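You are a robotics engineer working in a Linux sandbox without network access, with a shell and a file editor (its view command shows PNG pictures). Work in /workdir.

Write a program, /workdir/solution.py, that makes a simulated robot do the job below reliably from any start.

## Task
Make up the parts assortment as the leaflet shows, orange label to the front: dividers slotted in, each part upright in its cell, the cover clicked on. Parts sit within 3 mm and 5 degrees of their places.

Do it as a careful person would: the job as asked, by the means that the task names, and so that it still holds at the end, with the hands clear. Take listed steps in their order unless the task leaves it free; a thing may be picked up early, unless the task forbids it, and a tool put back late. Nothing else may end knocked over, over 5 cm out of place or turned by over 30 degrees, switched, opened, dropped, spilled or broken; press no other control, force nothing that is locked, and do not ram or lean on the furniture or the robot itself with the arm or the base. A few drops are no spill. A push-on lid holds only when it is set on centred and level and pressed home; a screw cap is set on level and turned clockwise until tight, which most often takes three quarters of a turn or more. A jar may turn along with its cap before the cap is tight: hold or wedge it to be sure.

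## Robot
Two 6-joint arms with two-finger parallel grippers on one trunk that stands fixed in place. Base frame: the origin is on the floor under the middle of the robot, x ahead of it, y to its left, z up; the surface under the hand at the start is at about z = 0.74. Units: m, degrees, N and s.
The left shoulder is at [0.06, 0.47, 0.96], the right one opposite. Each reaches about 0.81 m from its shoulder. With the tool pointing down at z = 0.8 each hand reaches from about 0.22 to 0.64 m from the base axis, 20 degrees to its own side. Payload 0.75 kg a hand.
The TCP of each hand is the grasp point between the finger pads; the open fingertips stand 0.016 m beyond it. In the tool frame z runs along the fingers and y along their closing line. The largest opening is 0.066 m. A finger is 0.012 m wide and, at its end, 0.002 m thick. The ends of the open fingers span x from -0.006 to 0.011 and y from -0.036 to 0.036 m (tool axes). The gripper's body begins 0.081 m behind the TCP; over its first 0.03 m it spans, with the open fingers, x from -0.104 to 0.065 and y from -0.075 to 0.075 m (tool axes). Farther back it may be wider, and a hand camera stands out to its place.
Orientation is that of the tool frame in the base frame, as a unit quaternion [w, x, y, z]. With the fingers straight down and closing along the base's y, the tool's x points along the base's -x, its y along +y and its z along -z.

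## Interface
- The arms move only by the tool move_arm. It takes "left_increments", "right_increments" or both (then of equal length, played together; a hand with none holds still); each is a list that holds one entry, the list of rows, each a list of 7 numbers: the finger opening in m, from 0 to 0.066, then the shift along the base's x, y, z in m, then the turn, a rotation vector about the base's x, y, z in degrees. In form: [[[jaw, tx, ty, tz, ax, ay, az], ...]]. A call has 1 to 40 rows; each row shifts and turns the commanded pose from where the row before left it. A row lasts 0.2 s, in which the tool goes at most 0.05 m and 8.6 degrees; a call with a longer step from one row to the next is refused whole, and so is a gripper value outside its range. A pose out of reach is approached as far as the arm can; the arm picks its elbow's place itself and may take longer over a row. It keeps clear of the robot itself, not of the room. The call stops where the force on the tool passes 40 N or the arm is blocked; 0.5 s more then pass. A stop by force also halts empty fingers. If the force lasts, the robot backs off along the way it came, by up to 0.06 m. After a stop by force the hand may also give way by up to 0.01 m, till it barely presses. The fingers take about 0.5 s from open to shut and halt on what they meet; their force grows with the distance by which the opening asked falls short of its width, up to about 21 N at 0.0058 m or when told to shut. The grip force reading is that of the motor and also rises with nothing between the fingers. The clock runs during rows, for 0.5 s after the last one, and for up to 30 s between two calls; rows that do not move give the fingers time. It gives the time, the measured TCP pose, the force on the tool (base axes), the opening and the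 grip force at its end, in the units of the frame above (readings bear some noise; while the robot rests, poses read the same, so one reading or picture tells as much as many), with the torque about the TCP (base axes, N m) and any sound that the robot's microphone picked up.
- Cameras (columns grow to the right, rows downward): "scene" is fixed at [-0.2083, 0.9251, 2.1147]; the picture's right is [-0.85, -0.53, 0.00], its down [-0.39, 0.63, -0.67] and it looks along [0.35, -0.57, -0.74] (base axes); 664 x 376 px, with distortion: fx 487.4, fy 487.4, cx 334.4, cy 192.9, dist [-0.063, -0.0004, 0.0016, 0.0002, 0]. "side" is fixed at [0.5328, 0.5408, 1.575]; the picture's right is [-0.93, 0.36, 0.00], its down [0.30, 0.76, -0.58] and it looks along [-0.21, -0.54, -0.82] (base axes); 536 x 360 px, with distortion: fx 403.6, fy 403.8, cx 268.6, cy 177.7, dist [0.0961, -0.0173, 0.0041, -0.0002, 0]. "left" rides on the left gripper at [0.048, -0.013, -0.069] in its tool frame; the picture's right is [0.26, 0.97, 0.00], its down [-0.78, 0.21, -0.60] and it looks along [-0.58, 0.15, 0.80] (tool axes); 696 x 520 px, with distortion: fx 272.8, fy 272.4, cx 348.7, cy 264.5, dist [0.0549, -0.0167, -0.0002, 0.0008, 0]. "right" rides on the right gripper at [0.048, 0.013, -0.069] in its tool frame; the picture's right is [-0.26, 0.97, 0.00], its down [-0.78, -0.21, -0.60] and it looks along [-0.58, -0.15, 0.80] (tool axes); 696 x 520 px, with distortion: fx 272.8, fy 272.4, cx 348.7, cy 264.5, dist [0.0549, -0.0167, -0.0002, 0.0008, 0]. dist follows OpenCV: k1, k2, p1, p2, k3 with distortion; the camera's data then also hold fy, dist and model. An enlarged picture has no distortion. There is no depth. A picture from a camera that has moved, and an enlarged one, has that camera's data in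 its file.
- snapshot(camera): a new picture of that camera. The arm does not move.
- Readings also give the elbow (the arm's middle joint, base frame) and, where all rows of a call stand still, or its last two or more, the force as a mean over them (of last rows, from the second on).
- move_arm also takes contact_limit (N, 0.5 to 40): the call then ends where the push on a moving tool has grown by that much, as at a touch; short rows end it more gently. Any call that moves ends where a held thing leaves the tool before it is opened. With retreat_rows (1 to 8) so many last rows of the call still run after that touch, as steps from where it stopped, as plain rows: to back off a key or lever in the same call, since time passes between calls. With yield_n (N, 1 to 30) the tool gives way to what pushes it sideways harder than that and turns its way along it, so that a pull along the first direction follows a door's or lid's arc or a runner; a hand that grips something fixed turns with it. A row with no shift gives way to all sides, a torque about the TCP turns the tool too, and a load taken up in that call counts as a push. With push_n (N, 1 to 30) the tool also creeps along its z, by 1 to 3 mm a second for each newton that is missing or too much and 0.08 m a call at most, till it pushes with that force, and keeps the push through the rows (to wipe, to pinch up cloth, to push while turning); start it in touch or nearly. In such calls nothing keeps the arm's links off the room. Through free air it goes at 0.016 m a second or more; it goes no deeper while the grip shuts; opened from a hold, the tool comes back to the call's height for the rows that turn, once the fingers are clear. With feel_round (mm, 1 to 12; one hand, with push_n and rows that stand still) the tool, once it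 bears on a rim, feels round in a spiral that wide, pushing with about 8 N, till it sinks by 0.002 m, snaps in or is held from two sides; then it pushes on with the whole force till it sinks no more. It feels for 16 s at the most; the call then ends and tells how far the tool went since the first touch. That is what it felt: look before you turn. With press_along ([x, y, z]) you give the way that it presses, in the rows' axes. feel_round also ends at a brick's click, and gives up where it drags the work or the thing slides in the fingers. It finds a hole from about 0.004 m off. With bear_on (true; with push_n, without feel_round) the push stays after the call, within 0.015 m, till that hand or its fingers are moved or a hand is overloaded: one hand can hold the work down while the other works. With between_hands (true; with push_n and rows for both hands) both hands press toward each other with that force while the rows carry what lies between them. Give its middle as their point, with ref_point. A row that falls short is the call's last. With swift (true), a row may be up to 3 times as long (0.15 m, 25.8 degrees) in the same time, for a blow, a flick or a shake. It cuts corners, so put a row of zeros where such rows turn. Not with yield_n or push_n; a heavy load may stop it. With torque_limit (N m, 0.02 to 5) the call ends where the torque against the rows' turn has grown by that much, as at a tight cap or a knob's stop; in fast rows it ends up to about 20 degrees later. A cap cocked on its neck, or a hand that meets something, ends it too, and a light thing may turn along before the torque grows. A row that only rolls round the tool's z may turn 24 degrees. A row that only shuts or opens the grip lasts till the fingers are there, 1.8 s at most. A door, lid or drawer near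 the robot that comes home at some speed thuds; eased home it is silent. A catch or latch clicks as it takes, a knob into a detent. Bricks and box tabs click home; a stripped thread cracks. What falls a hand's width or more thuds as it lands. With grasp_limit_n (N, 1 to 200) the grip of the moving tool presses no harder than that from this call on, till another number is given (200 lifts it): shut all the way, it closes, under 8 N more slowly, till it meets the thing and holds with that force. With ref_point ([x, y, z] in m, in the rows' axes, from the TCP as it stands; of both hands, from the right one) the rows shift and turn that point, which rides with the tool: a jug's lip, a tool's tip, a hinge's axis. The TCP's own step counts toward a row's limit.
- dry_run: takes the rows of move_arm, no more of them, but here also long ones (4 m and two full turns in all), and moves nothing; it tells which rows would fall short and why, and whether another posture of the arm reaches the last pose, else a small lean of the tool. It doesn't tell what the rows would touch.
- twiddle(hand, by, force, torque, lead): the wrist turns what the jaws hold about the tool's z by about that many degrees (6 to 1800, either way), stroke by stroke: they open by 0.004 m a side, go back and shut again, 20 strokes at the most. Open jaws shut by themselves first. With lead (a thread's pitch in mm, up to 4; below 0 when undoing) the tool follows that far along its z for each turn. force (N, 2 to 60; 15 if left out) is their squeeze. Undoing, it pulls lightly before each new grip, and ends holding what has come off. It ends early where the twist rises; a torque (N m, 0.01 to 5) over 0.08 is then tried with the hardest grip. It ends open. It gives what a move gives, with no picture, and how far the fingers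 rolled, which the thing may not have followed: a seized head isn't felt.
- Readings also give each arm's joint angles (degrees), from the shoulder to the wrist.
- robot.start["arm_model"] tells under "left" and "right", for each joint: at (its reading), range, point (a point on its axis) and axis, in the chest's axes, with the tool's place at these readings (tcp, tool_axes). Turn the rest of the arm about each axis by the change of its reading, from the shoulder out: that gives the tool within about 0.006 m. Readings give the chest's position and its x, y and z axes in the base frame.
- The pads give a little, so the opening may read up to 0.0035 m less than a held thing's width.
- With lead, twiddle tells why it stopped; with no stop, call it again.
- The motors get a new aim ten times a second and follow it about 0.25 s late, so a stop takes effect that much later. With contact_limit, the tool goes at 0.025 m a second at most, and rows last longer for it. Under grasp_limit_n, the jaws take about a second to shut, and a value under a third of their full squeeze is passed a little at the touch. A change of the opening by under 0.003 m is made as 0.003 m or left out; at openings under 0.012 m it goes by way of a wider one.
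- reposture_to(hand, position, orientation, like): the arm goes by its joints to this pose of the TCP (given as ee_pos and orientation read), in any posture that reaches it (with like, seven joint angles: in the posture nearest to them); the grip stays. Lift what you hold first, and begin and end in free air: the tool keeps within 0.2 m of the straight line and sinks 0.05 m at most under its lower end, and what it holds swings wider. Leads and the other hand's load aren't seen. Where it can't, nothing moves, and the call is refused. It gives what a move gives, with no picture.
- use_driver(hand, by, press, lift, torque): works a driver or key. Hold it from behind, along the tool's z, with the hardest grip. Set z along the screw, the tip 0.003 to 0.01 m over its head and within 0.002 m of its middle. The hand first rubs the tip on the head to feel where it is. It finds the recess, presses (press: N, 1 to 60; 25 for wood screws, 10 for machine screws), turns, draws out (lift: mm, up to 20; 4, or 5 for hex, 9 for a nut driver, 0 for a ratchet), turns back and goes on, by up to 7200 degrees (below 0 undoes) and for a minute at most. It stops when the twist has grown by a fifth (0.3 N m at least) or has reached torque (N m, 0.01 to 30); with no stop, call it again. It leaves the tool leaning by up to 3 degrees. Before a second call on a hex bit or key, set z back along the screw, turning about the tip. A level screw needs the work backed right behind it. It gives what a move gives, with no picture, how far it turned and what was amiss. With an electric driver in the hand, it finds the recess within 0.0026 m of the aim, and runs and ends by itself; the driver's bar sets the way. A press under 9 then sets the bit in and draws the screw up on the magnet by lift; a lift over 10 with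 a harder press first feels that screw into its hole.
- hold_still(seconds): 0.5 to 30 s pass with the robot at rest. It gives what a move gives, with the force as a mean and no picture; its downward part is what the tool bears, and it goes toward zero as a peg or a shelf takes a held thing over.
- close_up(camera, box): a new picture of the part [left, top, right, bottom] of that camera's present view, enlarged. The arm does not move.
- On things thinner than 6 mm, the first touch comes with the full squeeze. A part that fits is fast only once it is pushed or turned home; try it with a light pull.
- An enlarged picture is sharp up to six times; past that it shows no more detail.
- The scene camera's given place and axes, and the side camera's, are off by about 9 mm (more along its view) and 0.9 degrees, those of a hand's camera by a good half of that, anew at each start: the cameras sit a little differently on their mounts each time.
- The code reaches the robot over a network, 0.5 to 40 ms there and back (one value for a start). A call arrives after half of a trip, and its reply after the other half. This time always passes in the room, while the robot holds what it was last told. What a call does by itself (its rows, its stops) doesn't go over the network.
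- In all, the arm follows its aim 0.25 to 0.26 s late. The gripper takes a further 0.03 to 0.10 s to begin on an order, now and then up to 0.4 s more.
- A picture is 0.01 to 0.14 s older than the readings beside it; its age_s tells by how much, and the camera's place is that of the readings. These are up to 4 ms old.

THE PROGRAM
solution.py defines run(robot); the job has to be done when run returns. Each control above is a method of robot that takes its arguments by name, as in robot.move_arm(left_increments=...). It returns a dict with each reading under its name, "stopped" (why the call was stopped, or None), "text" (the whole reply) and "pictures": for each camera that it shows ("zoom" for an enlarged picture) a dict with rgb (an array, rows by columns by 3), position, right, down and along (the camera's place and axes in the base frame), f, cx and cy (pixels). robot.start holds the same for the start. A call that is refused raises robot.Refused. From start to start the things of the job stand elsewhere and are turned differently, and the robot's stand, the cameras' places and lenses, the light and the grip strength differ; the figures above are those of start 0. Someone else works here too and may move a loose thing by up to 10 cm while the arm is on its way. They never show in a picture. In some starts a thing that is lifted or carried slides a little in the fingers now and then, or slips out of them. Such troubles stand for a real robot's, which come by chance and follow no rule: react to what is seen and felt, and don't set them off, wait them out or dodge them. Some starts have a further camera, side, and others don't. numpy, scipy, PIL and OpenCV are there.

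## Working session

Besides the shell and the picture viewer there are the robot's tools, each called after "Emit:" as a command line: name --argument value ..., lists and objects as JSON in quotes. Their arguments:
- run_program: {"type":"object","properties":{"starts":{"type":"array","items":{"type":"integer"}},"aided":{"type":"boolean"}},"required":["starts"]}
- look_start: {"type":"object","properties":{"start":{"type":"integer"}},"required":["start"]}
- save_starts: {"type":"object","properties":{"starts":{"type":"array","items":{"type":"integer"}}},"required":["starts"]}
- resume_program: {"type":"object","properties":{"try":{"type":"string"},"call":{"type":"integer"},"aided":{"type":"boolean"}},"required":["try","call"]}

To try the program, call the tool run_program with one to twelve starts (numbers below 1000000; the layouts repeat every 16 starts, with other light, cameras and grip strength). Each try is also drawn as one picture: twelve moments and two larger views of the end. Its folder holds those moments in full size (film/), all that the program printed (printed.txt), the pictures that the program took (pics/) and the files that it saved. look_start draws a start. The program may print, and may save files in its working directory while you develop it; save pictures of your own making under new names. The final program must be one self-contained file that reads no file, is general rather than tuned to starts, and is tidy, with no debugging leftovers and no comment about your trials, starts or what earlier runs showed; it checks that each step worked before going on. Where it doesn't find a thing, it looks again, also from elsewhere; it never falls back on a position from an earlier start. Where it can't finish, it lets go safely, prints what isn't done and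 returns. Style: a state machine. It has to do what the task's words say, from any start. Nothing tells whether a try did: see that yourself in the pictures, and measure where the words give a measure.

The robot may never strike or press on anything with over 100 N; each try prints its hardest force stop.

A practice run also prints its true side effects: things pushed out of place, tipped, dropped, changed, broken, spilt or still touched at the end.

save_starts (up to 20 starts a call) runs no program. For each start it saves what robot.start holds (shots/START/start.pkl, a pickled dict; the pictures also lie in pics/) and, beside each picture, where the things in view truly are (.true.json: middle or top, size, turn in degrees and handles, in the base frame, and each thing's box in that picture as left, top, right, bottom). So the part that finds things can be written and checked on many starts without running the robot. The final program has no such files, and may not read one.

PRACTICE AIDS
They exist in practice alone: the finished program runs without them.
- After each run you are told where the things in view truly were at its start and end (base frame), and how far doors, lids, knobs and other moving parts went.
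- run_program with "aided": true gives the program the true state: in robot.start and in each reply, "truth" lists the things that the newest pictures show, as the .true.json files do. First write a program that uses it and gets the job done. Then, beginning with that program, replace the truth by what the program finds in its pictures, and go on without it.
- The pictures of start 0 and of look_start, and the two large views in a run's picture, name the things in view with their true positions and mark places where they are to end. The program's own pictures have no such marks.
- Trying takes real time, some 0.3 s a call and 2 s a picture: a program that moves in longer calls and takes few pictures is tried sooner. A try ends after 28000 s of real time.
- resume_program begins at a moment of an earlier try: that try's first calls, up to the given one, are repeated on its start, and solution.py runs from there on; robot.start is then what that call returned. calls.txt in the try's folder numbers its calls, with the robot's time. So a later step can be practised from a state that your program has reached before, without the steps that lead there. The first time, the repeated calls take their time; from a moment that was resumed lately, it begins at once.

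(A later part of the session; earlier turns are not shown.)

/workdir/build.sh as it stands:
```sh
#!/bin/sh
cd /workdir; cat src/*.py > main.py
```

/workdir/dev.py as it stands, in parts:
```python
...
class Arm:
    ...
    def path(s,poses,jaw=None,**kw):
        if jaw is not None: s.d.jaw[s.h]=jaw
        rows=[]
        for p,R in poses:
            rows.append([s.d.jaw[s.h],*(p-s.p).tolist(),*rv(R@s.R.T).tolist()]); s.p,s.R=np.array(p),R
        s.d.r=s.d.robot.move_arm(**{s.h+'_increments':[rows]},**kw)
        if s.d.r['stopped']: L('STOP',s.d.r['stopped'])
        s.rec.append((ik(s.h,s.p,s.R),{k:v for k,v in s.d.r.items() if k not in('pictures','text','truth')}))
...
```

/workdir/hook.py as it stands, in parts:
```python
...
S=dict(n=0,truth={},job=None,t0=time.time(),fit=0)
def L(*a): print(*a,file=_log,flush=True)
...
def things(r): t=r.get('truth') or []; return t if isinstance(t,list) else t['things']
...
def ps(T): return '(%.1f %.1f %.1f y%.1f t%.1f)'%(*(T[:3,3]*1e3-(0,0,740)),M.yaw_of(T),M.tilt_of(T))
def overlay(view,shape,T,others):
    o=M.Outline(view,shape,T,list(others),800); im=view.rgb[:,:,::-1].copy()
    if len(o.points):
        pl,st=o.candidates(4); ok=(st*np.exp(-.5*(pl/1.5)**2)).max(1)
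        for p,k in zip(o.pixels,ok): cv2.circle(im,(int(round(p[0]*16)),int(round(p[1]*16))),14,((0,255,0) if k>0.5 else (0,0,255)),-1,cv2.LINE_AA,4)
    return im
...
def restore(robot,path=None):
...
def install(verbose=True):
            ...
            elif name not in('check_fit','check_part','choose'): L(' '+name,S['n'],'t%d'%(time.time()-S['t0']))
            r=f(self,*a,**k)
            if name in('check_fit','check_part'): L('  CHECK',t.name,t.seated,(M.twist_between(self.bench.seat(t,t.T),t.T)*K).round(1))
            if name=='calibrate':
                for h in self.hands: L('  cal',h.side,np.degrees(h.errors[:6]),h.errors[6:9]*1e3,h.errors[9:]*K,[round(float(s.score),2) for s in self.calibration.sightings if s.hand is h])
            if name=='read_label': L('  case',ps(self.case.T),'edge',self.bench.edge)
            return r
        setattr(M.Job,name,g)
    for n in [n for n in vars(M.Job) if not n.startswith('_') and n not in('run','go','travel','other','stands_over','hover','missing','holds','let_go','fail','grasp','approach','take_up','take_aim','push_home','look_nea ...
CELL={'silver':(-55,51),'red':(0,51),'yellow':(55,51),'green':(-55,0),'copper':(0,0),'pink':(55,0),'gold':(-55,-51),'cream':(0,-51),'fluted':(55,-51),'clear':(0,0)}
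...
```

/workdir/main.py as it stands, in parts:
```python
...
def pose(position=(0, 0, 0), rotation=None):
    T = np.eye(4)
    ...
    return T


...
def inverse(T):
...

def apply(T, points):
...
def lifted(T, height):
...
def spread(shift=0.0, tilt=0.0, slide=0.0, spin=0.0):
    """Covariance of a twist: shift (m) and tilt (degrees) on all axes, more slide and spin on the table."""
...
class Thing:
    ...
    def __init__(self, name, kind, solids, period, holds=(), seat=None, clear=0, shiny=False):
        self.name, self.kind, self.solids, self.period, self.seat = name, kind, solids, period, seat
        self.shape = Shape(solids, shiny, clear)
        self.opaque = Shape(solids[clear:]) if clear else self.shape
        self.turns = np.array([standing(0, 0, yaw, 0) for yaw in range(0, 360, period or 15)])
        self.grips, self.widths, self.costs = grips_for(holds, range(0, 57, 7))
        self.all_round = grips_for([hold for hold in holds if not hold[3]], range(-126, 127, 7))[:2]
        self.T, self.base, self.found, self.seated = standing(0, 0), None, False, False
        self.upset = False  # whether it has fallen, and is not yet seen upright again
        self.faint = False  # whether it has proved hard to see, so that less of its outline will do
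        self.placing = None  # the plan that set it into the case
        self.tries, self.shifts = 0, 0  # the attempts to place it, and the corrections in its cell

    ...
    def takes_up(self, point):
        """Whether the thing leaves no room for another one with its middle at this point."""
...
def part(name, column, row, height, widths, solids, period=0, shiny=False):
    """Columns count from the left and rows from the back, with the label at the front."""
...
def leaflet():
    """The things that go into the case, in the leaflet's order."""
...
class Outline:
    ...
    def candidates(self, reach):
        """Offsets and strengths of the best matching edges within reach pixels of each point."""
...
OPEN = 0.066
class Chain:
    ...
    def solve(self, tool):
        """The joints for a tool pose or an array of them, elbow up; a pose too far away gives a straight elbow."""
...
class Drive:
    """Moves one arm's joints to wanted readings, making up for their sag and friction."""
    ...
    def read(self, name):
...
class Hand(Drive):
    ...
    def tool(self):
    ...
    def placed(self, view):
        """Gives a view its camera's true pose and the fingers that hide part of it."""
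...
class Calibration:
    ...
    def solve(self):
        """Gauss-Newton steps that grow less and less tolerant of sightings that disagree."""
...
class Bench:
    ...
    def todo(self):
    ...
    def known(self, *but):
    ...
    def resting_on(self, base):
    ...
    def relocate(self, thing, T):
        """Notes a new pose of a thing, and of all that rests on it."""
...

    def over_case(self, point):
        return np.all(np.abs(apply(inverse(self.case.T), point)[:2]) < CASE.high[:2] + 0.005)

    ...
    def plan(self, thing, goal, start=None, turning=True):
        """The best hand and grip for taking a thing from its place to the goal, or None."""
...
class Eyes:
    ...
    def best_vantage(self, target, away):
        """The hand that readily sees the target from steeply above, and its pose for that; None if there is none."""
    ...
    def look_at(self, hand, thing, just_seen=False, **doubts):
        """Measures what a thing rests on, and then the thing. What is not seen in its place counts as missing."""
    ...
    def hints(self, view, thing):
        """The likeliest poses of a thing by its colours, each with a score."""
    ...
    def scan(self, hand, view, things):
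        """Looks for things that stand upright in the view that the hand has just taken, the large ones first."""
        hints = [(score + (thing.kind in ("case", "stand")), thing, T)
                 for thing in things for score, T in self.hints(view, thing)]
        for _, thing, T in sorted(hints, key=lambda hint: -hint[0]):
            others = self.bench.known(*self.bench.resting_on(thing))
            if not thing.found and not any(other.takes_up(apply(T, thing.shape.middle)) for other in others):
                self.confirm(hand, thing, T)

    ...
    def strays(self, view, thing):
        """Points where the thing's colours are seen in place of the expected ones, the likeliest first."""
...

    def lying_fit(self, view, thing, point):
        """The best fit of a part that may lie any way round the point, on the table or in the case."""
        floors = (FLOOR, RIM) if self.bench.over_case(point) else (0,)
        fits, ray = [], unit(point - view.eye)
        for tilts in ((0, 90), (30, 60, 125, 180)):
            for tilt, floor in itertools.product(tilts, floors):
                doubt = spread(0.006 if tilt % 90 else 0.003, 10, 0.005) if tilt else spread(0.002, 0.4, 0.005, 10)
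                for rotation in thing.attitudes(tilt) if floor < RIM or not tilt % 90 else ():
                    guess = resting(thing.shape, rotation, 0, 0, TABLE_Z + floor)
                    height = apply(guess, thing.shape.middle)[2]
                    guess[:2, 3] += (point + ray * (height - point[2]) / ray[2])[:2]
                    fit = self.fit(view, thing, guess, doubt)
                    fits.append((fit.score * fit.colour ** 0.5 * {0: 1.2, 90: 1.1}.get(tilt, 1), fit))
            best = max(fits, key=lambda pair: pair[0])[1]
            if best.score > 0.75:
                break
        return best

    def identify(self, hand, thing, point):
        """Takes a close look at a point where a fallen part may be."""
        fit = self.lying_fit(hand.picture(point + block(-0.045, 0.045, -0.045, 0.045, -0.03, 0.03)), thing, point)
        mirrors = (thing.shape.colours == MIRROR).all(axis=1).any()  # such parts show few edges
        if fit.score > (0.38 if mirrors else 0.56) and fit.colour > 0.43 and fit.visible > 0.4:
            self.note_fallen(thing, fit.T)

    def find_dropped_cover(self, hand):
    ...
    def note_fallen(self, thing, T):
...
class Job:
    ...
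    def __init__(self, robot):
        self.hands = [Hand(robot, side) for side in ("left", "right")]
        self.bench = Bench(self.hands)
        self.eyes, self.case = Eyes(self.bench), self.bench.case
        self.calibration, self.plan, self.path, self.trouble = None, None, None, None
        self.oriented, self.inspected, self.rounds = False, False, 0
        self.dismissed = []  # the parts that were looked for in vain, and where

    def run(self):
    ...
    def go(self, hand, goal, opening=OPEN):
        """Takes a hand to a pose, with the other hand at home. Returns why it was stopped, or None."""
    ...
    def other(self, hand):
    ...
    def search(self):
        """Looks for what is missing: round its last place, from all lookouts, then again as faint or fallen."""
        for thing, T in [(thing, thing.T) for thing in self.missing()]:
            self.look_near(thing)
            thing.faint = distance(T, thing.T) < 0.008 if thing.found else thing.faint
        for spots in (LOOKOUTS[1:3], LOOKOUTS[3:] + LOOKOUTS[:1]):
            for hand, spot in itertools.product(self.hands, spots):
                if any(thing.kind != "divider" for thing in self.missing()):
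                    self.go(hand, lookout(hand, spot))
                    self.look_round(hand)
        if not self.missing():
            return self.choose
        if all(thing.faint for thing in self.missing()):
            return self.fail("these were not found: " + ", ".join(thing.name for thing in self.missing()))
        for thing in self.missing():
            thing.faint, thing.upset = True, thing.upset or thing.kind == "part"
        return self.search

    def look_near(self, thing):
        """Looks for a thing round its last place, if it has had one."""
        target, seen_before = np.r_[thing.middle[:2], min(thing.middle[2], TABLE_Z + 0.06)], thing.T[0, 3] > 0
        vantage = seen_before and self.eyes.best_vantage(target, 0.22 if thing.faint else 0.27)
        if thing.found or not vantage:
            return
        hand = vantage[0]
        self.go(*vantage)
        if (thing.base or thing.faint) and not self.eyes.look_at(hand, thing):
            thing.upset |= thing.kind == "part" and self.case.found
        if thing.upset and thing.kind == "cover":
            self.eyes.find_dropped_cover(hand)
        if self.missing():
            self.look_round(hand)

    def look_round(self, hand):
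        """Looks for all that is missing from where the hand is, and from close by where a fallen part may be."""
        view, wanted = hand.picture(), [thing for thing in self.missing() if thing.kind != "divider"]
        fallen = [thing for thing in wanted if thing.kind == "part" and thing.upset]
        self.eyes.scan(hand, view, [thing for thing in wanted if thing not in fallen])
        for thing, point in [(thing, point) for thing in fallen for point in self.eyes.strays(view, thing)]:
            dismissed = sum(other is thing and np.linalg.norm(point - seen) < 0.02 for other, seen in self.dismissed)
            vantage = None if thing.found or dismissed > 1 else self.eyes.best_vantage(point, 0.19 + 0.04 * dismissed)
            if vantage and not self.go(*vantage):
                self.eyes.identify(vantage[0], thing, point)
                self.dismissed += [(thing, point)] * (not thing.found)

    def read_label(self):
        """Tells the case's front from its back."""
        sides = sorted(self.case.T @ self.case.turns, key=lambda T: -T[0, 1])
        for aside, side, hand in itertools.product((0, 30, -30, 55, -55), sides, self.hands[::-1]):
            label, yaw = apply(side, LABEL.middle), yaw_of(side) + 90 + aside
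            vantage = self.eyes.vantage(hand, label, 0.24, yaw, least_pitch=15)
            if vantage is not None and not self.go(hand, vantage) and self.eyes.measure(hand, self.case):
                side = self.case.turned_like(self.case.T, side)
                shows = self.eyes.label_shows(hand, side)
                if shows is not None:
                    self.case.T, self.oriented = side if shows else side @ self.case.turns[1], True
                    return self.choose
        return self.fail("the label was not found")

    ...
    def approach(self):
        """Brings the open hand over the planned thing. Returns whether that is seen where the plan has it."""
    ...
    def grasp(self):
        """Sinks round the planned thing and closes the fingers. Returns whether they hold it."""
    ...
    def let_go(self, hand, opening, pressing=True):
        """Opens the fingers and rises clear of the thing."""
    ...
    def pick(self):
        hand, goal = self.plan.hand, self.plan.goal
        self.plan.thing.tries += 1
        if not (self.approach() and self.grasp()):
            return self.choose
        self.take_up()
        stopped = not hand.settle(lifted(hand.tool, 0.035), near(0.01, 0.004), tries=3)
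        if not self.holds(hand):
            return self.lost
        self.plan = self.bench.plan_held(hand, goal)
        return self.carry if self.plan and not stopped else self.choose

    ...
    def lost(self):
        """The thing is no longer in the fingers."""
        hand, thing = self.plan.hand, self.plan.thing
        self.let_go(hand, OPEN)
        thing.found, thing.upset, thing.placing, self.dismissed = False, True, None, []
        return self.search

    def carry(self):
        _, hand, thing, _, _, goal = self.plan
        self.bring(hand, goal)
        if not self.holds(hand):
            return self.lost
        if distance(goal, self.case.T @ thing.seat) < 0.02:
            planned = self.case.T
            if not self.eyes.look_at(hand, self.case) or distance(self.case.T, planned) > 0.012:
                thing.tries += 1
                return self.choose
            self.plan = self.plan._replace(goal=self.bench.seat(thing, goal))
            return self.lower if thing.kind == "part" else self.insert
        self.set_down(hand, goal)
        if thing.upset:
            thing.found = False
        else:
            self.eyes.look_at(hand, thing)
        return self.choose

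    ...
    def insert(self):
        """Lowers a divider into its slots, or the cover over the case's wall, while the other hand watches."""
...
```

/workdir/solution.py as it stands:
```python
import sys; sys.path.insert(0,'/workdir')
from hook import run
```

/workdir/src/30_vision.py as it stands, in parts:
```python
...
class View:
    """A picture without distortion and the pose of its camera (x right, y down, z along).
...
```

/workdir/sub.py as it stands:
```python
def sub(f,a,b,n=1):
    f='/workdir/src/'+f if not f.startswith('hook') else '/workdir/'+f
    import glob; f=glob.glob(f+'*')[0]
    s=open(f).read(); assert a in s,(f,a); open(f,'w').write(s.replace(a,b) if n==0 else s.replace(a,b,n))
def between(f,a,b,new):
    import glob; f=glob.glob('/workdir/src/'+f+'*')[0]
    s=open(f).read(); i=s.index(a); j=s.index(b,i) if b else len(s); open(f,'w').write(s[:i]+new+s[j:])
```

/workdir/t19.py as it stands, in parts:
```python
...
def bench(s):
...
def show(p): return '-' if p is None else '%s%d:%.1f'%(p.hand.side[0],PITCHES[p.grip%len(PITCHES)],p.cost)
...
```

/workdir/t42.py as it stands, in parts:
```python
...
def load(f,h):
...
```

```bash
cd /workdir; sed -n 368,398p runs/043_start89/calls.txt | awk '{printf "%s:%s:%s ",$1,$2,$4}'; echo; grep -n "silver" runs/044_start89/log.txt | cut -c1-170 | head -20; grep -n -E " lost|!!" runs/044_start89/log.txt | cut -c1-200; ls runs/044_start89/state | tr '\n' ' '; ls runs/043_start89/film; cat runs/043_start89/pics/433_left.json
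```

```text
368:557.5:move_arm 369:558.9:move_arm 370:560.3:move_arm 371:562.2:move_arm 372:564.5:move_arm 373:564.5:snapshot 374:564.9:close_up 375:568.6:move_arm 376:568.6:close_up 377:570.5:move_arm 378:570.5:close_up 379:572.1:move_arm 380:573.4:move_arm 381:574.8:move_arm 382:576.1:move_arm 383:577.5:move_arm 384:578.9:move_arm 385:579.8:move_arm 386:581.4:move_arm 387:583.1:move_arm 388:586.3:move_arm 389:586.3:snapshot 390:589.2:move_arm 391:589.2:close_up 392:623.1:move_arm 393:623.2:snapshot 394:623.4:close_up 395:627.3:move_arm 396:627.3:snapshot 397:627.7:close_up 398:628.0:snapshot 
7:   fit 37 confirm silver capacitor e0.96 c0.90 v1.00 n249 OK (405.8 131.6 -2.7 y51.6 t0.1) d [ 0.81 -0.39 -2.73  0.06 -0.   -8.38]
8:   fit 37 confirm silver capacitor e0.75 c0.86 v1.00 n241 OK (405.7 131.6 -2.7 y89.7 t0.1) d [ 0.74 -0.43 -2.66 -0.    0.05 -0.25]
9:   fit 37 confirm silver capacitor e0.76 c0.85 v1.00 n243 OK (405.8 131.6 -2.7 y115.4 t0.1) d [ 0.78 -0.42 -2.73  0.02  0.05 -4.59]
10:   fit 37 confirm silver capacitor e0.75 c0.85 v1.00 n241 OK (405.8 131.6 -2.7 y149.9 t0.0) d [ 0.78 -0.43 -2.72 -0.    0.05 -0.1 ]
11:   fit 37 confirm silver capacitor e0.77 c0.85 v1.00 n246 OK (405.8 131.6 -2.8 y-178.5 t0.0) d [ 0.82 -0.42 -2.78  0.01  0.04  1.5 ]
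12:   fit 37 confirm silver capacitor e0.95 c0.90 v1.00 n244 OK (405.8 131.6 -2.7 y-129.3 t0.0) d [ 0.78 -0.44 -2.66  0.   -0.01 20.66]
233:PICK 277 t377 silver capacitor left pitch 14 cost 0.7 (405.8 131.6 -2.7 y51.6 t0.1) -> (391.0 56.3 2.6 y90.9 t0.3)
234:   fit 279 measure silver capacitor e0.89 c0.79 v1.00 n264 OK (403.2 129.8 -1.6 y50.8 t0.2) d [-2.59 -1.78 -1.57  0.21  0.13 -0.8 ]
235:   fit 281 measure silver capacitor e0.83 c0.79 v1.00 n268 OK (403.1 129.7 -1.4 y50.7 t0.3) d [-0.12 -0.15 -1.35  0.17  0.29 -0.07]
239:   fit 288 load silver capacitor e0.76 c0.77 v1.00 n300 OK (400.9 130.6 31.9 y50.9 t1.5) d [-0.39  1.02  0.17  0.93  0.52  0.23]
240:   fit 288 load silver capacitor e0.76 c0.77 v1.00 n298 OK (400.8 130.8 32.0 y51.1 t1.6) d [-0.47  1.27  0.28  1.1   0.59  0.45]
242:   fit 290 load silver capacitor e0.72 c0.54 v1.00 n335 OK (390.1 57.1 37.9 y91.1 t0.8) d [-0.01  0.5   0.77  0.65  0.14  0.23]
243:   fit 290 load silver capacitor e0.72 c0.54 v1.00 n335 OK (390.1 57.2 37.9 y91.2 t0.8) d [-0.05  0.53  0.79  0.69  0.18  0.29]
248:   fit 294 load silver capacitor e0.68 c0.45 v1.00 n308 OK (391.0 56.7 7.1 y90.8 t0.2) d [ 0.31  0.55  0.01 -0.05 -0.31 -0.25]
249:   fit 294 load silver capacitor e0.68 c0.45 v1.00 n303 OK (391.1 56.6 7.0 y90.7 t0.3) d [ 0.46  0.47 -0.06 -0.1  -0.44 -0.42]
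254:   fit 305 measure silver capacitor e0.71 c0.80 v1.00 n303 OK (391.3 56.3 2.1 y91.3 t0.5) d [ 0.09  0.05 -0.38  0.19  0.04  0.24]
255:  CHECK silver capacitor True [ 0.1  0.1 -0.4  0.2  0.   0.2]
402:   fit 457 measure silver capacitor e0.73 c0.78 v1.00 n308 OK (391.0 56.6 2.0 y91.3 t0.6) d [ 0.12 -0.01 -0.28  0.06  0.04  0.11]
403:  CHECK silver capacitor True [ 0.2  0.  -0.7  0.3  0.1  0.3]
448:   !! 502 None ['heard: snap']  [-0.8 -0.8 19.5]
057.z 060.z 077.z 091.z 103.z 139.z 170.z 196.z 229.z 253.z 256.z 274.z 277.z 302.z 305.z 324.z 327.z 350.z 353.z 373.z 376.z 393.z 396.z 418.z 421.z 445.z 448.z 451.z 454.z 457.z 460.z 463.z 466.z 469.z 472.z 475.z 00_0s.png
01_24s.png
02_68s.png
03_93s.png
04_122s.png
05_156s.png
06_232s.png
07_288s.png
08_362s.png
09_453s.png
10_664s.png
11_741s.png
{"position": [0.3176, 0.1917, 1.0579], "right": [0.5399, 0.838, 0.0795], "down": [0.6757, -0.4879, 0.5525], "along": [0.5018, -0.2446, -0.8296], "f": 272.8, "cx": 348.7, "cy": 264.5, "fy": 272.4, "dist": [0.0549, -0.0167, -0.0002, 0.0008, 0], "model": "radial", "age_s": 0.024}
```

```bash
cd /workdir; cat > t47.py <<'E'
import os,sys,time,json,numpy as np,cv2
os.chdir('/tmp'); sys.path.insert(0,'/workdir'); import hook; os.chdir('/workdir')
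M=hook.M
from PIL import Image
def pic(p):
    d=json.load(open(p[:-4]+'.json')); d['rgb']=np.array(Image.open(p).convert('RGB')); return d
def view(h,p):
    v=M.View(pic(p)); v.joints=h.chain.solve(v.camera@M.inverse(h.drawn_mount)); return h.placed(v)
if __name__=='__main__':
    job=hook.restore(None,'/workdir/runs/044_start89/state/277.z'); b=job.bench; h=job.hands[0]; e=job.eyes
    th=b.todo[0]; th.found=False; th.upset=True; th.T=M.lifted(th.T,0.02)
    D='runs/043_start89/pics/'
    v=view(h,D+'433_left.png')
    f=e.fit(v,b.case,b.case.T,M.spread(.002,.4,.004,2)); print(f.score,hook.ps(b.case.T),hook.ps(f.T)); b.relocate(b.case,f.T)
    print(e.strays(v,th)); print([(round(s,2),hook.ps(T)) for s,T in e.hints(v,th)])
    ims=[]
    z=view(h,D+'435_zoom.png')
    for p in e.strays(v,th):
        f=e.lying_fit(z,th,p); print(p,f.score,f.colour,f.visible,f.points,hook.ps(f.T)); ims.append(hook.overlay(z,f.shape,f.T,f.others))
    cv2.imwrite('/tmp/m.png',np.hstack(ims))
E
python3 t47.py
```

```text
0.6856453850487173 (340.8 0.5 -1.9 y-89.1 t0.3) (342.2 -1.8 -2.0 y-88.8 t0.3)
[[0.38 0.06 0.77]
 [0.41 0.13 0.77]
 [0.31 0.07 0.77]]
[(np.float64(0.8), '(405.0 132.0 0.0 y60.0 t0.0)'), (np.float64(0.33), '(453.0 318.0 0.0 y30.0 t0.0)'), (np.float64(0.32), '(396.0 87.0 0.0 y0.0 t0.0)')]
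[0.38 0.06 0.77] 0.4660734996628568 0.47814286 1.0 155 (358.2 54.5 40.7 y89.2 t88.6)
[0.41 0.13 0.77] 0.9302418439342219 0.9043971 1.0 228 (405.1 132.5 -1.7 y52.3 t0.2)
[0.31 0.07 0.77] 0.8211908657661802 0.4752518 0.3164861612515042 28 (298.0 41.6 45.1 y105.8 t109.8)
```

View /tmp/m.png

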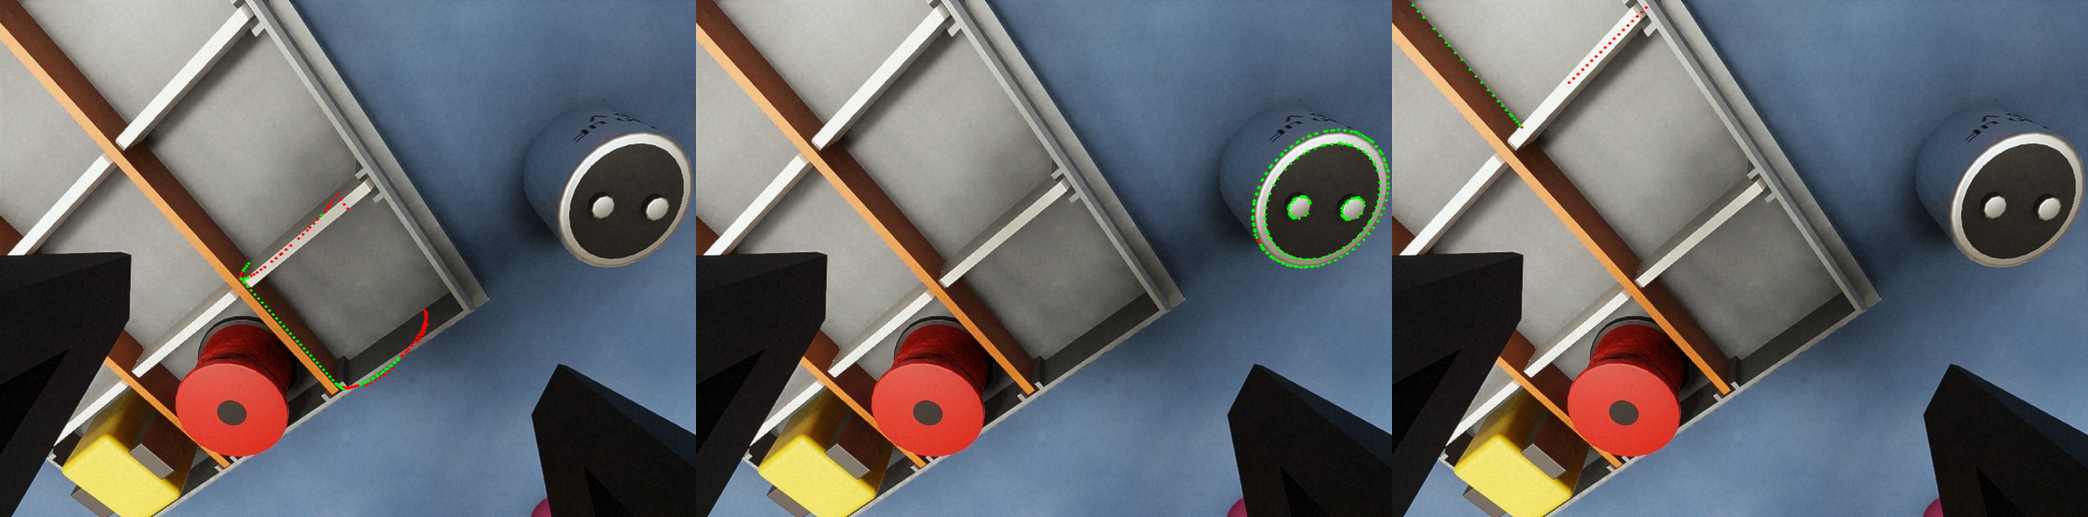

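```bash
cd /workdir; cat > fix1.py <<'E'
from sub import *
sub('70','''            others = self.bench.known(*self.bench.resting_on(thing))
            if not thing.found and not any(other.takes_up(apply(T, thing.shape.middle)) for other in others):
''','''            if not thing.found and self.bench.has_room(thing, T):
''')
sub('60','''    def over_case(self, point):''','''    def has_room(self, thing, T):
        """Whether the things that are known leave room on the table for this one at a pose."""
        return not any(other.takes_up(apply(T, thing.shape.middle)) for other in self.known(*self.resting_on(thing)))

    def over_case(self, point):''')
sub('70','''    def lying_fit(self, view''','''    def likely_points(self, view, thing):
        """Where a fallen part may be: first where it seems to stand upright, then wherever its colours show."""
        points = [apply(T, thing.shape.middle) for score, T in self.hints(view, thing)
                  if score > 0.45 and self.bench.has_room(thing, T)]
        return points + [point for point in self.strays(view, thing)
                         if all(np.linalg.norm(point - other) > 0.02 for other in points)]

    def lying_fit(self, view''')
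sub('70','''        """Takes a close look at a point where a fallen part may be."""''','''        """The best fit of a fallen part in a close look at a point."""''')
sub('70','''        if fit.score > (0.38 if mirrors else 0.56) and fit.colour > 0.43 and fit.visible > 0.4:
            self.note_fallen(thing, fit.T)
''','''        fit.good = fit.score > (0.38 if mirrors else 0.56) and fit.colour > 0.43 and fit.visible > 0.4
        return fit
''')
between('80','        for thing, point in [(thing, point) for thing in fallen','    def read_label','''        for thing in fallen:
            self.find_fallen(thing, view)

    def find_fallen(self, thing, view):
        """Looks from close by where the view suggests a fallen part. A weak fit counts only for want of a better one.

        It counts only once at a place, unless the part has been looked for everywhere else.
        """
        weak = []
        for point in self.eyes.likely_points(view, thing):
            visits = sum(np.linalg.norm(point - other) < 0.02 for other in thing.doubtful)
            vantage = visits < 2 and self.eyes.best_vantage(point, 0.19 + 0.04 * visits)
            if not vantage or self.go(*vantage):
                continue
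            fit = self.eyes.identify(vantage[0], thing, point)
            if fit.good and fit.score > 0.68 and fit.points > 100:
                self.eyes.note_fallen(thing, fit.T)
                return
            thing.doubtful.append(point)
            if fit.good and (thing.faint or not visits):
                weak.append(fit)
        if weak:
            self.eyes.note_fallen(thing, max(weak, key=lambda fit: fit.score * fit.colour).T)

''')
sub('80','''        self.dismissed = []  # the parts that were looked for in vain, and where
''','')
sub('20','''        self.placing = None  #''','''        self.doubtful = []  # the points at which it was looked for and not clearly seen
        self.placing = None  #''')
sub('80','''            thing.faint, thing.upset = True, thing.upset or thing.kind == "part"
''','''            thing.faint, thing.upset, thing.doubtful = True, thing.upset or thing.kind == "part", []
''')
sub('80','''        if (thing.base or thing.faint) and not self.eyes.look_at(hand, thing):
''','''        if (thing.faint or thing.base and not thing.upset) and not self.eyes.look_at(hand, thing):
''')
sub('80','''        self.let_go(hand, OPEN)
        thing.found, thing.upset, thing.placing, self.dismissed = False, True, None, []
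''','''        print(f"The {thing.name} left the fingers and is looked for.")
        self.let_go(hand, OPEN)
        thing.found, thing.upset, thing.faint, thing.placing, thing.doubtful = False, True, False, None, []
''')
sub('80','''        hand, goal = self.plan.hand, self.plan.goal
        self.plan.thing.tries += 1
        if not (self.approach() and self.grasp()):
            return self.choose
''','''        _, hand, thing, _, _, goal = self.plan
        thing.tries += 1
        if not (self.approach() and self.grasp()):
            thing.found &= not thing.upset
            return self.choose
''')
sub('hook',"'look_near','look_round',","'look_near','look_round','find_fallen',")
E
python3 fix1.py; sh build.sh; awk 'length>120{print NR": "$0}' main.py; python3 unused.py; ls *.py | tr '\n' ' '; grep -l "drop" sol_*.py; cat RESUME
```

```text
chk.py dev.py dev2.py e.py e1.py e2.py e3.py e4.py e5.py e6.py ex1.py ex2.py ex3.py ex4.py ex5.py ex6.py fix1.py hook.py main.py main_old.py main_v1.py main_v2.py main_v3.py main_v4.py md.py md2.py mont.py p1.py p2.py p3.py p4.py p5.py p6.py sol_hook.py sol_resume.py solution.py sub.py t1.py t10.py t11.py t12.py t13.py t14.py t15.py t16.py t17.py t18.py t19.py t2.py t20.py t21.py t22.py t23.py t24.py t25.py t26.py t27.py t28.py t29.py t3.py t30.py t31.py t4.py t40.py t41.py t42.py t43.py t44.py t45.py t46.py t47.py t5.py t6.py t7.py t8.py t9.py tab.py tidy1.py tidy2.py tidy3.py tidy4.py unused.py vt.py 035_start46 65
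036_start3 388
036_start9 543
036_start4 523
036_start7 465
```

```bash
cd /workdir; grep -l "left the tool" runs/0[2-4]*/log.txt | while read f; do echo $f; grep -B6 -m3 "!!.*left the tool" $f | grep -E "PICK|ADJUST|carry|lower|insert|jaw|!!" | cut -c1-110; done 2>/dev/null | head -70; ls runs | sed 's/_.*//' | uniq -c | tail -14 | tr '\n' ' '; cat runs/036_start3/solution.py | head -40
```

```text
runs/027_start4/log.txt
PICK 258 t423 yellow transformer left pitch 21 cost 3.5 (449.0 199.1 -0.3 y-179.9 t0.5) -> (391.6 -58.4 4.4 y9
   jaw 263 0.0 -> 35.4 moved [0.35 0.1  0.13]
   !! 264 stopped in row 5 (left hand): the held thing left the tool; the commanded pose is now the measured o
   jaw 571 0.0 -> 13.4 moved [ 0.5  -0.29 -0.19]
 carry 575 t904
   !! 576 stopped in row 5 (right hand): the held thing left the tool; the commanded pose is now the measured 
runs/027_start6/log.txt
PICK 458 t766 gold heat sink left pitch 49 cost 7.6 (717.8 217.6 -2.6 y131.2 t0.2) -> (460.0 400.0 0.0 y-90.0 
   jaw 467 0.0 -> 35.5 moved [-0.09  0.84 -0.42]
   !! 468 stopped in row 5 (left hand): the held thing left the tool; the commanded pose is now the measured o
runs/033_start31/log.txt
PICK 239 t369 yellow transformer left pitch 1 cost 4.1 (443.3 342.3 3.0 y149.6 t0.6) -> (440.0 360.0 0.0 y-135
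   jaw 244 0.0 -> 35.4 moved [-0.  -0.2  0.1]
   !! 245 stopped in row 5 (left hand): the held thing left the tool; the commanded pose is now the measured o
PICK 400 t563 copper choke right pitch 28 cost 3.5 (629.2 -137.1 -3.8 y3.6 t1.0) -> (334.6 -19.8 4.5 y-60.2 t0
   jaw 409 0.0 -> 32.5 moved [-0.92  0.38  0.42]
   !! 410 stopped in row 5 (right hand): the held thing left the tool; the commanded pose is now the measured 
   jaw 663 0.0 -> 13.3 moved [0.29 0.02 0.07]
 carry 666 t916
   !! 667 stopped in row 12 (right hand): the held thing left the tool; the commanded pose is now the measured
runs/035_start46/log.txt
   jaw 75 0.0 -> 32.6 moved [-1.1  -0.29  0.17]
 carry 79 t139
   !! 80 stopped in row 5 (left hand): the held thing left the tool; the commanded pose is now the measured on
runs/036_start13/log.txt
   jaw 407 66.0 -> 66.0 moved [ 0.37 -0.2   1.59]
   jaw 421 0.0 -> 33.4 moved [0.06 0.45 0.06]
   !! 422 stopped in row 5 (left hand): the held thing left the tool; the commanded pose is now the measured o
runs/037_start46/log.txt
   jaw 73 0.0 -> 32.6 moved [-0.05  0.48 -0.27]
 carry 77 t57
   !! 78 stopped in row 4 (left hand): the held thing left the tool; the commanded pose is now the measured on
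PICK 259 t279 yellow transformer right pitch 14 cost 2.7 (529.7 -73.0 -2.3 y-160.1 t0.4) -> (401.8 -53.8 3.9 y
   jaw 269 0.0 -> 35.5 moved [ 0.55 -0.6   0.57]
   !! 270 stopped in row 5 (right hand): the held thing left the tool; the commanded pose is now the measured 
runs/038_start3/log.txt
   !! 572 stopped in row 4 (left hand): the force on the tool passed its limit at 40 N (the readings are from 
   jaw 573 0.0 -> 24.5 moved [0.39 0.89 1.11]
   !! 574 stopped in row 5 (left hand): the held thing left the tool; the commanded pose is now the measured o
runs/040_start53/log.txt
PICK 295 t429 silver capacitor left pitch 0 cost 0.8 (416.7 280.2 -1.6 y29.1 t0.2) -> (404.0 74.8 4.1 y90.7 t0
   jaw 302 0.0 -> 33.6 moved [-0.1  -0.2   0.11]
   !! 303 stopped in row 5 (left hand): the held thing left the tool; the commanded pose is now the measured o
runs/041_start67/log.txt
PICK 268 t418 pink capacitor left pitch 14 cost 1.8 (600.6 293.5 -1.2 y20.7 t0.0) -> (336.7 -61.2 3.7 y89.1 t0
   jaw 273 0.0 -> 31.4 moved [ 0.11 -0.1   0.1 ]
   !! 275 stopped in row 4 (left hand): the held thing left the tool; the commanded pose is now the measured o
runs/041_start70/log.txt
PICK 315 t487 copper choke left pitch 0 cost 1.4 (534.2 368.2 -2.2 y1.0 t0.5) -> (330.8 -2.9 4.1 y-30.4 t0.2)
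   jaw 323 0.0 -> 32.7 moved [ 0.3  -0.2   0.08]
   !! 324 stopped in row 5 (left hand): the held thing left the tool; the commanded pose is now the measured o
runs/042_start79/log.txt
PICK 423 t663 cream rheostat right pitch 28 cost 4.3 (523.5 2.2 0.8 y0.6 t0.3) -> (284.0 -16.0 4.7 y89.2 t0.4)
   jaw 433 0.0 -> 36.9 moved [-0.06  0.45  0.15]
   !! 434 stopped in row 5 (right hand): the held thing left the tool; the commanded pose is now the measured 
      1 031       1 032       8 033       2 034      12 035       6 036       1 037       1 038       1 039      12 040      12 041      12 042      12 043       1 044 import sys; sys.path.insert(0,'/workdir')
from ex6 import run
```

```bash
cd /workdir; grep -B8 -A14 "!! 576" runs/027_start4/log.txt | cut -c1-190; echo; grep -B5 -A14 "!! 667" runs/033_start31/log.txt | cut -c1-190; cat ex6.py
```

```text
   fit 568 measure cover e0.79 c0.92 v0.49 n293 OK (550.3 -326.4 0.3 y91.0 t0.2) d [-0.76  1.13  0.35  0.11  0.16  0.08]
   fit 570 measure cover e0.85 c0.91 v0.40 n300 OK (550.7 -326.6 0.6 y91.1 t0.1) d [ 0.42 -0.19  0.62 -0.02 -0.09  0.09]
   settle 570 True [-0.7 -0.9 0.2|0.3]
   jaw 571 0.0 -> 13.4 moved [ 0.5  -0.29 -0.19]
   settle 574 True [0.0 0.0 35.0|0.0] [4.0 0.8 9.7|-0.1] [3.5 2.3 5.7|0.1] [-0.6 -0.7 1.0|-0.1]
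   fit 575 load cover e0.81 c0.90 v0.39 n299 OK (552.3 -325.1 35.2 y91.2 t0.4) d [-0.16  0.46  0.52  0.16 -0.17 -0.02]
   fit 575 load cover e0.80 c0.90 v0.39 n297 OK (552.3 -325.1 35.3 y91.1 t0.4) d [-0.2   0.4   0.65  0.13 -0.17 -0.03]
 carry 575 t904
   !! 576 stopped in row 5 (right hand): the held thing left the tool; the commanded pose is now the measured one []  [0.6 0.7 0.4]
   line 576 stopped in row 5 (right hand): the held thing left the tool; the commanded pose is now the measured one miss [-183.88  232.96   -7.64   -0.5     0.52   -0.86] F [0.6, 0.7, 0.4] w
 lost 576 t906
   jaw 578 66.0 -> 66.0 moved [ 0.1 -0.1  0.3]
 search 579 t908
   fit 582 <genexpr> cover e0.95 c0.97 v0.65 n316 OK (548.9 -304.9 -0.8 y92.9 t0.1) d [-0.09  1.15 -0.78  0.11  0.07  2.87]
PICK 582 t913 cover right pitch 0 cost 0.2 (548.9 -304.9 -0.8 y92.9 t0.1) -> (339.3 -4.0 15.2 y90.5 t0.1)
   fit 584 measure cover e0.87 c0.92 v0.51 n281 OK (547.3 -304.3 1.1 y92.9 t0.1) d [-1.59  0.54  1.05 -0.09 -0.04  0.01]
   fit 586 measure cover e0.84 c0.91 v0.41 n301 OK (548.3 -304.5 0.9 y92.9 t0.1) d [ 0.95 -0.19  0.85 -0.05 -0.09  0.02]
   settle 589 True [0.7 1.3 -6.9|0.1] [0.1 1.5 -3.9|0.2] [-0.4 1.1 -3.1|0.2] [-0.4 -0.4 -0.0|0.2]
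   jaw 590 0.0 -> 13.4 moved [0.31 0.39 0.11]
   settle 592 True [0.0 0.0 35.0|0.0] [-0.1 0.1 5.2|0.1] [0.8 -2.2 2.5|-0.1]
   fit 593 load cover e0.81 c0.89 v0.39 n295 OK (547.2 -300.6 33.7 y92.9 t0.6) d [-0.51  0.94  0.3  -0.   -0.1  -0.17]
   fit 593 load cover e0.81 c0.89 v0.39 n294 OK (547.2 -300.6 33.7 y92.9 t0.6) d [-0.51  0.91  0.37 -0.02 -0.11 -0.16]
 carry 593 t925

   jaw 663 0.0 -> 13.3 moved [0.29 0.02 0.07]
   settle 665 True [0.0 0.0 35.0|0.0] [0.8 -0.4 4.3|-0.1] [-1.3 -0.7 1.0|-0.1]
   fit 666 load cover e0.79 c0.77 v0.40 n193 OK (570.8 -391.5 34.5 y98.8 t0.4) d [-1.25 -0.16  0.88  0.   -0.17  0.09]
   fit 666 load cover e0.79 c0.77 v0.38 n191 OK (571.0 -391.4 34.6 y98.8 t0.5) d [-1.11 -0.06  0.98  0.07 -0.28  0.1 ]
 carry 666 t916
   !! 667 stopped in row 12 (right hand): the held thing left the tool; the commanded pose is now the measured one []  [1.3 0.5 0.8]
   line 667 stopped in row 12 (right hand): the held thing left the tool; the commanded pose is now the measured one miss [-206.78  246.3     4.34   -0.63   -0.62  121.7 ] F [1.3, 0.5, 0.8] 
 lost 667 t918
   relax 668 moved [-0.7   1.52 -9.9 ]
   jaw 669 66.0 -> 65.5 moved [-0.56 -0.94  0.24]
 search 670 t919
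   fit 673 <genexpr> cover e0.87 c0.96 v0.87 n282 OK (550.9 -285.7 -2.4 y138.8 t0.4) d [ 1.89  2.32 -2.39  0.22 -0.33  3.81]
PICK 673 t923 cover right pitch 0 cost 0.2 (550.9 -285.7 -2.4 y138.8 t0.4) -> (335.4 -18.9 15.4 y-90.0 t0.4)
   fit 675 measure cover e0.64 c0.82 v0.50 n258 OK (549.4 -288.2 -0.1 y138.9 t0.5) d [-1.44 -2.54 -0.12 -0.28 -0.44  0.11]
   fit 677 measure cover e0.80 c0.79 v0.39 n272 OK (549.4 -287.6 0.3 y139.2 t0.1) d [-0.03  0.64  0.33 -0.08 -0.06  0.23]
   settle 681 True [5.6 -2.0 3.7|-0.0] [3.2 3.7 4.4|-0.0] [2.3 -3.1 0.9|-0.5] [0.5 1.8 1.7|0.7] [0.6 -1.2 0.9|-0.4]
   jaw 682 0.0 -> 13.3 moved [ 0.58  0.14 -0.38]
   settle 683 True [0.0 0.0 35.0|0.0] [-0.9 -0.1 0.8|0.1]
   fit 684 load cover e0.75 c0.77 v0.36 n217 OK (550.7 -287.3 34.7 y139.2 t0.1) d [-0.48 -0.41  0.1   0.28  0.11  0.16]
   fit 684 load cover e0.75 c0.77 v0.36 n217 OK (550.7 -287.2 34.7 y139.2 t0.1) d [-0.51 -0.38  0.11  0.3   0.13  0.15]
# drop the remaining parts (tilted on the table, upright over the case), then take pictures of them
import hook,pickle,os,json
from hook import M,L,np,things
def shot(w): return dict(rgb=w.rgb,f=w.focal[0],fy=w.focal[1],cx=w.centre[0],cy=w.centre[1],position=w.camera[:3,3],right=w.camera[:3,0],down=w.camera[:3,1],along=w.camera[:3,2],tool=w.fingers[1])
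def entry(robot):
    job=M.Job(robot); st=job.find_case; n=4+int(robot.start['left_ee_pos'][0]*1e4)%3
    while st and not (st==job.choose and sum(t.seated for t in job.bench.steps)>=n): st=st()
    b=job.bench; rng=np.random.default_rng(int(robot.start['time_s']*10)); out=[]
    parts=[t for t in b.todo if t.kind=='part']; rng.shuffle(parts); oncase=0
    for k,th in enumerate(parts):
        over=k%3==1
        if over: goal=b.case.T@M.standing(*rng.uniform(-.06,.06,2),rng.uniform(0,360),0.06); goal[2,3]=max(b.top(t) for t in b.resting_on(b.case))+0.016
        else:
            sp=b.free_spots(th,[]); sp=sp[int(rng.integers(min(40,len(sp))))]; goal=M.standing(*sp,rng.uniform(0,360),0.80)
        job.plan=b.plan(th,goal); 
        if not job.plan: continue
        h=job.plan.hand; goal=job.plan.goal
        if not (job.approach() and job.grasp()): continue
        job.take_up(); h.line(M.lifted(h.tool,0.04)); tool=goal@M.inverse(h.hold)
        if not over:
            for a in rng.permutation([-55,55,-45,45]):
                T=tool@M.pose(M.PAD,M.turn(1,a))@M.pose(-M.PAD)
                if h.margin(T)>3 and b.gap(T,0.06,b.cloud(th))>0.005: tool=T; break
        job.go(h,tool); last=th.T.copy(); h.set_jaw(0.066,rows=8); h.load=None; h.line(M.lifted(h.tool,0.04))
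        tt=[t for t in things(robot.snapshot(camera='scene'))+things(robot.snapshot(camera=h.side)) if th.name.split()[-1] in t['name'] and (th.name.split()[0] in t['name'])]
        L('DROP',th.name,over,hook.ps(last),tt[:1])
        th.T=last; th.found=False; rec=dict(name=th.name,over=over,last=last,truth=tt[:1],world=[(t.name,t.T,t.found,t.base and t.base.name) for t in b.things],edge=b.edge,views=[])
        c=np.array(tt[0]['centre']) if tt else th.middle
        v=job.eyes.best_vantage(np.r_[th.middle[:2],0.77],0.27)
        if v: job.go(*v); rec['wide']=shot(v[0].picture())
        for h2 in b.hands:
            for away in (0.18,0.22):
                T=job.eyes.vantage(h2,c+rng.normal(0,.004,3),away)
                if T is not None:
                    job.go(h2,T); rec['views'].append((shot(h2.picture()),shot(h2.picture(c+M.block(-.045,.045,-.045,.045,-.03,.03))))); break
        out.append(rec); th.T=M.pose(c-th.shape.middle); th.found=True; th.base=b.case if over else None
        pickle.dump(out,open('drops.pkl','wb'))
    for rec in out: th=[t for t in parts if t.name==rec['name']][0]; th.T=rec['last']; th.found=False; th.base=None
    job.go(b.hands[0],M.lookout(b.hands[0],M.HOME)); hook.save(job)
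def run(robot): hook.run(robot,entry)
```

```bash
cd /workdir
cat > sol_drop.py <<'E'
import sys; sys.path.insert(0,'/workdir')
import hook
from hook import M,L,np,S,things
def arm(robot,wanted):
    rng=np.random.default_rng(int(abs(robot.start['left_ee_pos'][0])*1e5)+int(open('/workdir/SEED').read()))
    names=[t.name for t in M.leaflet() if t.kind=='part']
    todo={n:(0 if rng.random()<.3 else rng.uniform(.1,.9)) for n in wanted(rng,names)}; L('INJECT',todo)
    send0=M.Drive.send
    def send(self,commands,**k):
        th=getattr(self,'load',None); who=[f.f_code.co_name for f in frames()]
        if th is None or th.name not in todo or not('bring' in who if todo[th.name] else 'pick' in who and 'settle' in who): return send0(self,commands,**k)
        n=max(1,int(todo.pop(th.name)*(len(commands)-3))) if 'bring' in who else (todo.pop(th.name),3)[1]
        send0(self,commands[:n]); self.jaw=min(self.span+0.012,0.066); send0(self,commands[n:n+3]); send0(self,[self.command]*2)
        self.jaw=0.0; send0(self,[M.lifted(self.command,0.0)]*4)
        tt=[t for t in things(self.robot.snapshot(camera='scene'))+things(self.robot.snapshot(camera=self.side)) if th.name.split()[-1] in t['name'] and th.name.split()[0] in t['name']]
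        L('DROP',S['n'],th.name,hook.ps(self.tool@self.hold),[(t['centre'],t['yaw'],t['tilt']) for t in tt[:1]],'w',self.width)
        return 'the held thing left the tool'
    M.Drive.send=send
def frames():
    f=sys._getframe()
    while f: yield f; f=f.f_back
def entry(robot):
    arm(robot,lambda rng,names:list(rng.choice(names,2,replace=False))+['cover'])
    M.run(robot)
def run(robot): hook.run(robot,entry)
E
echo 1 > SEED; cp sol_drop.py solution.py; cp main.py main_v5.py
```

```text
(no output)
```

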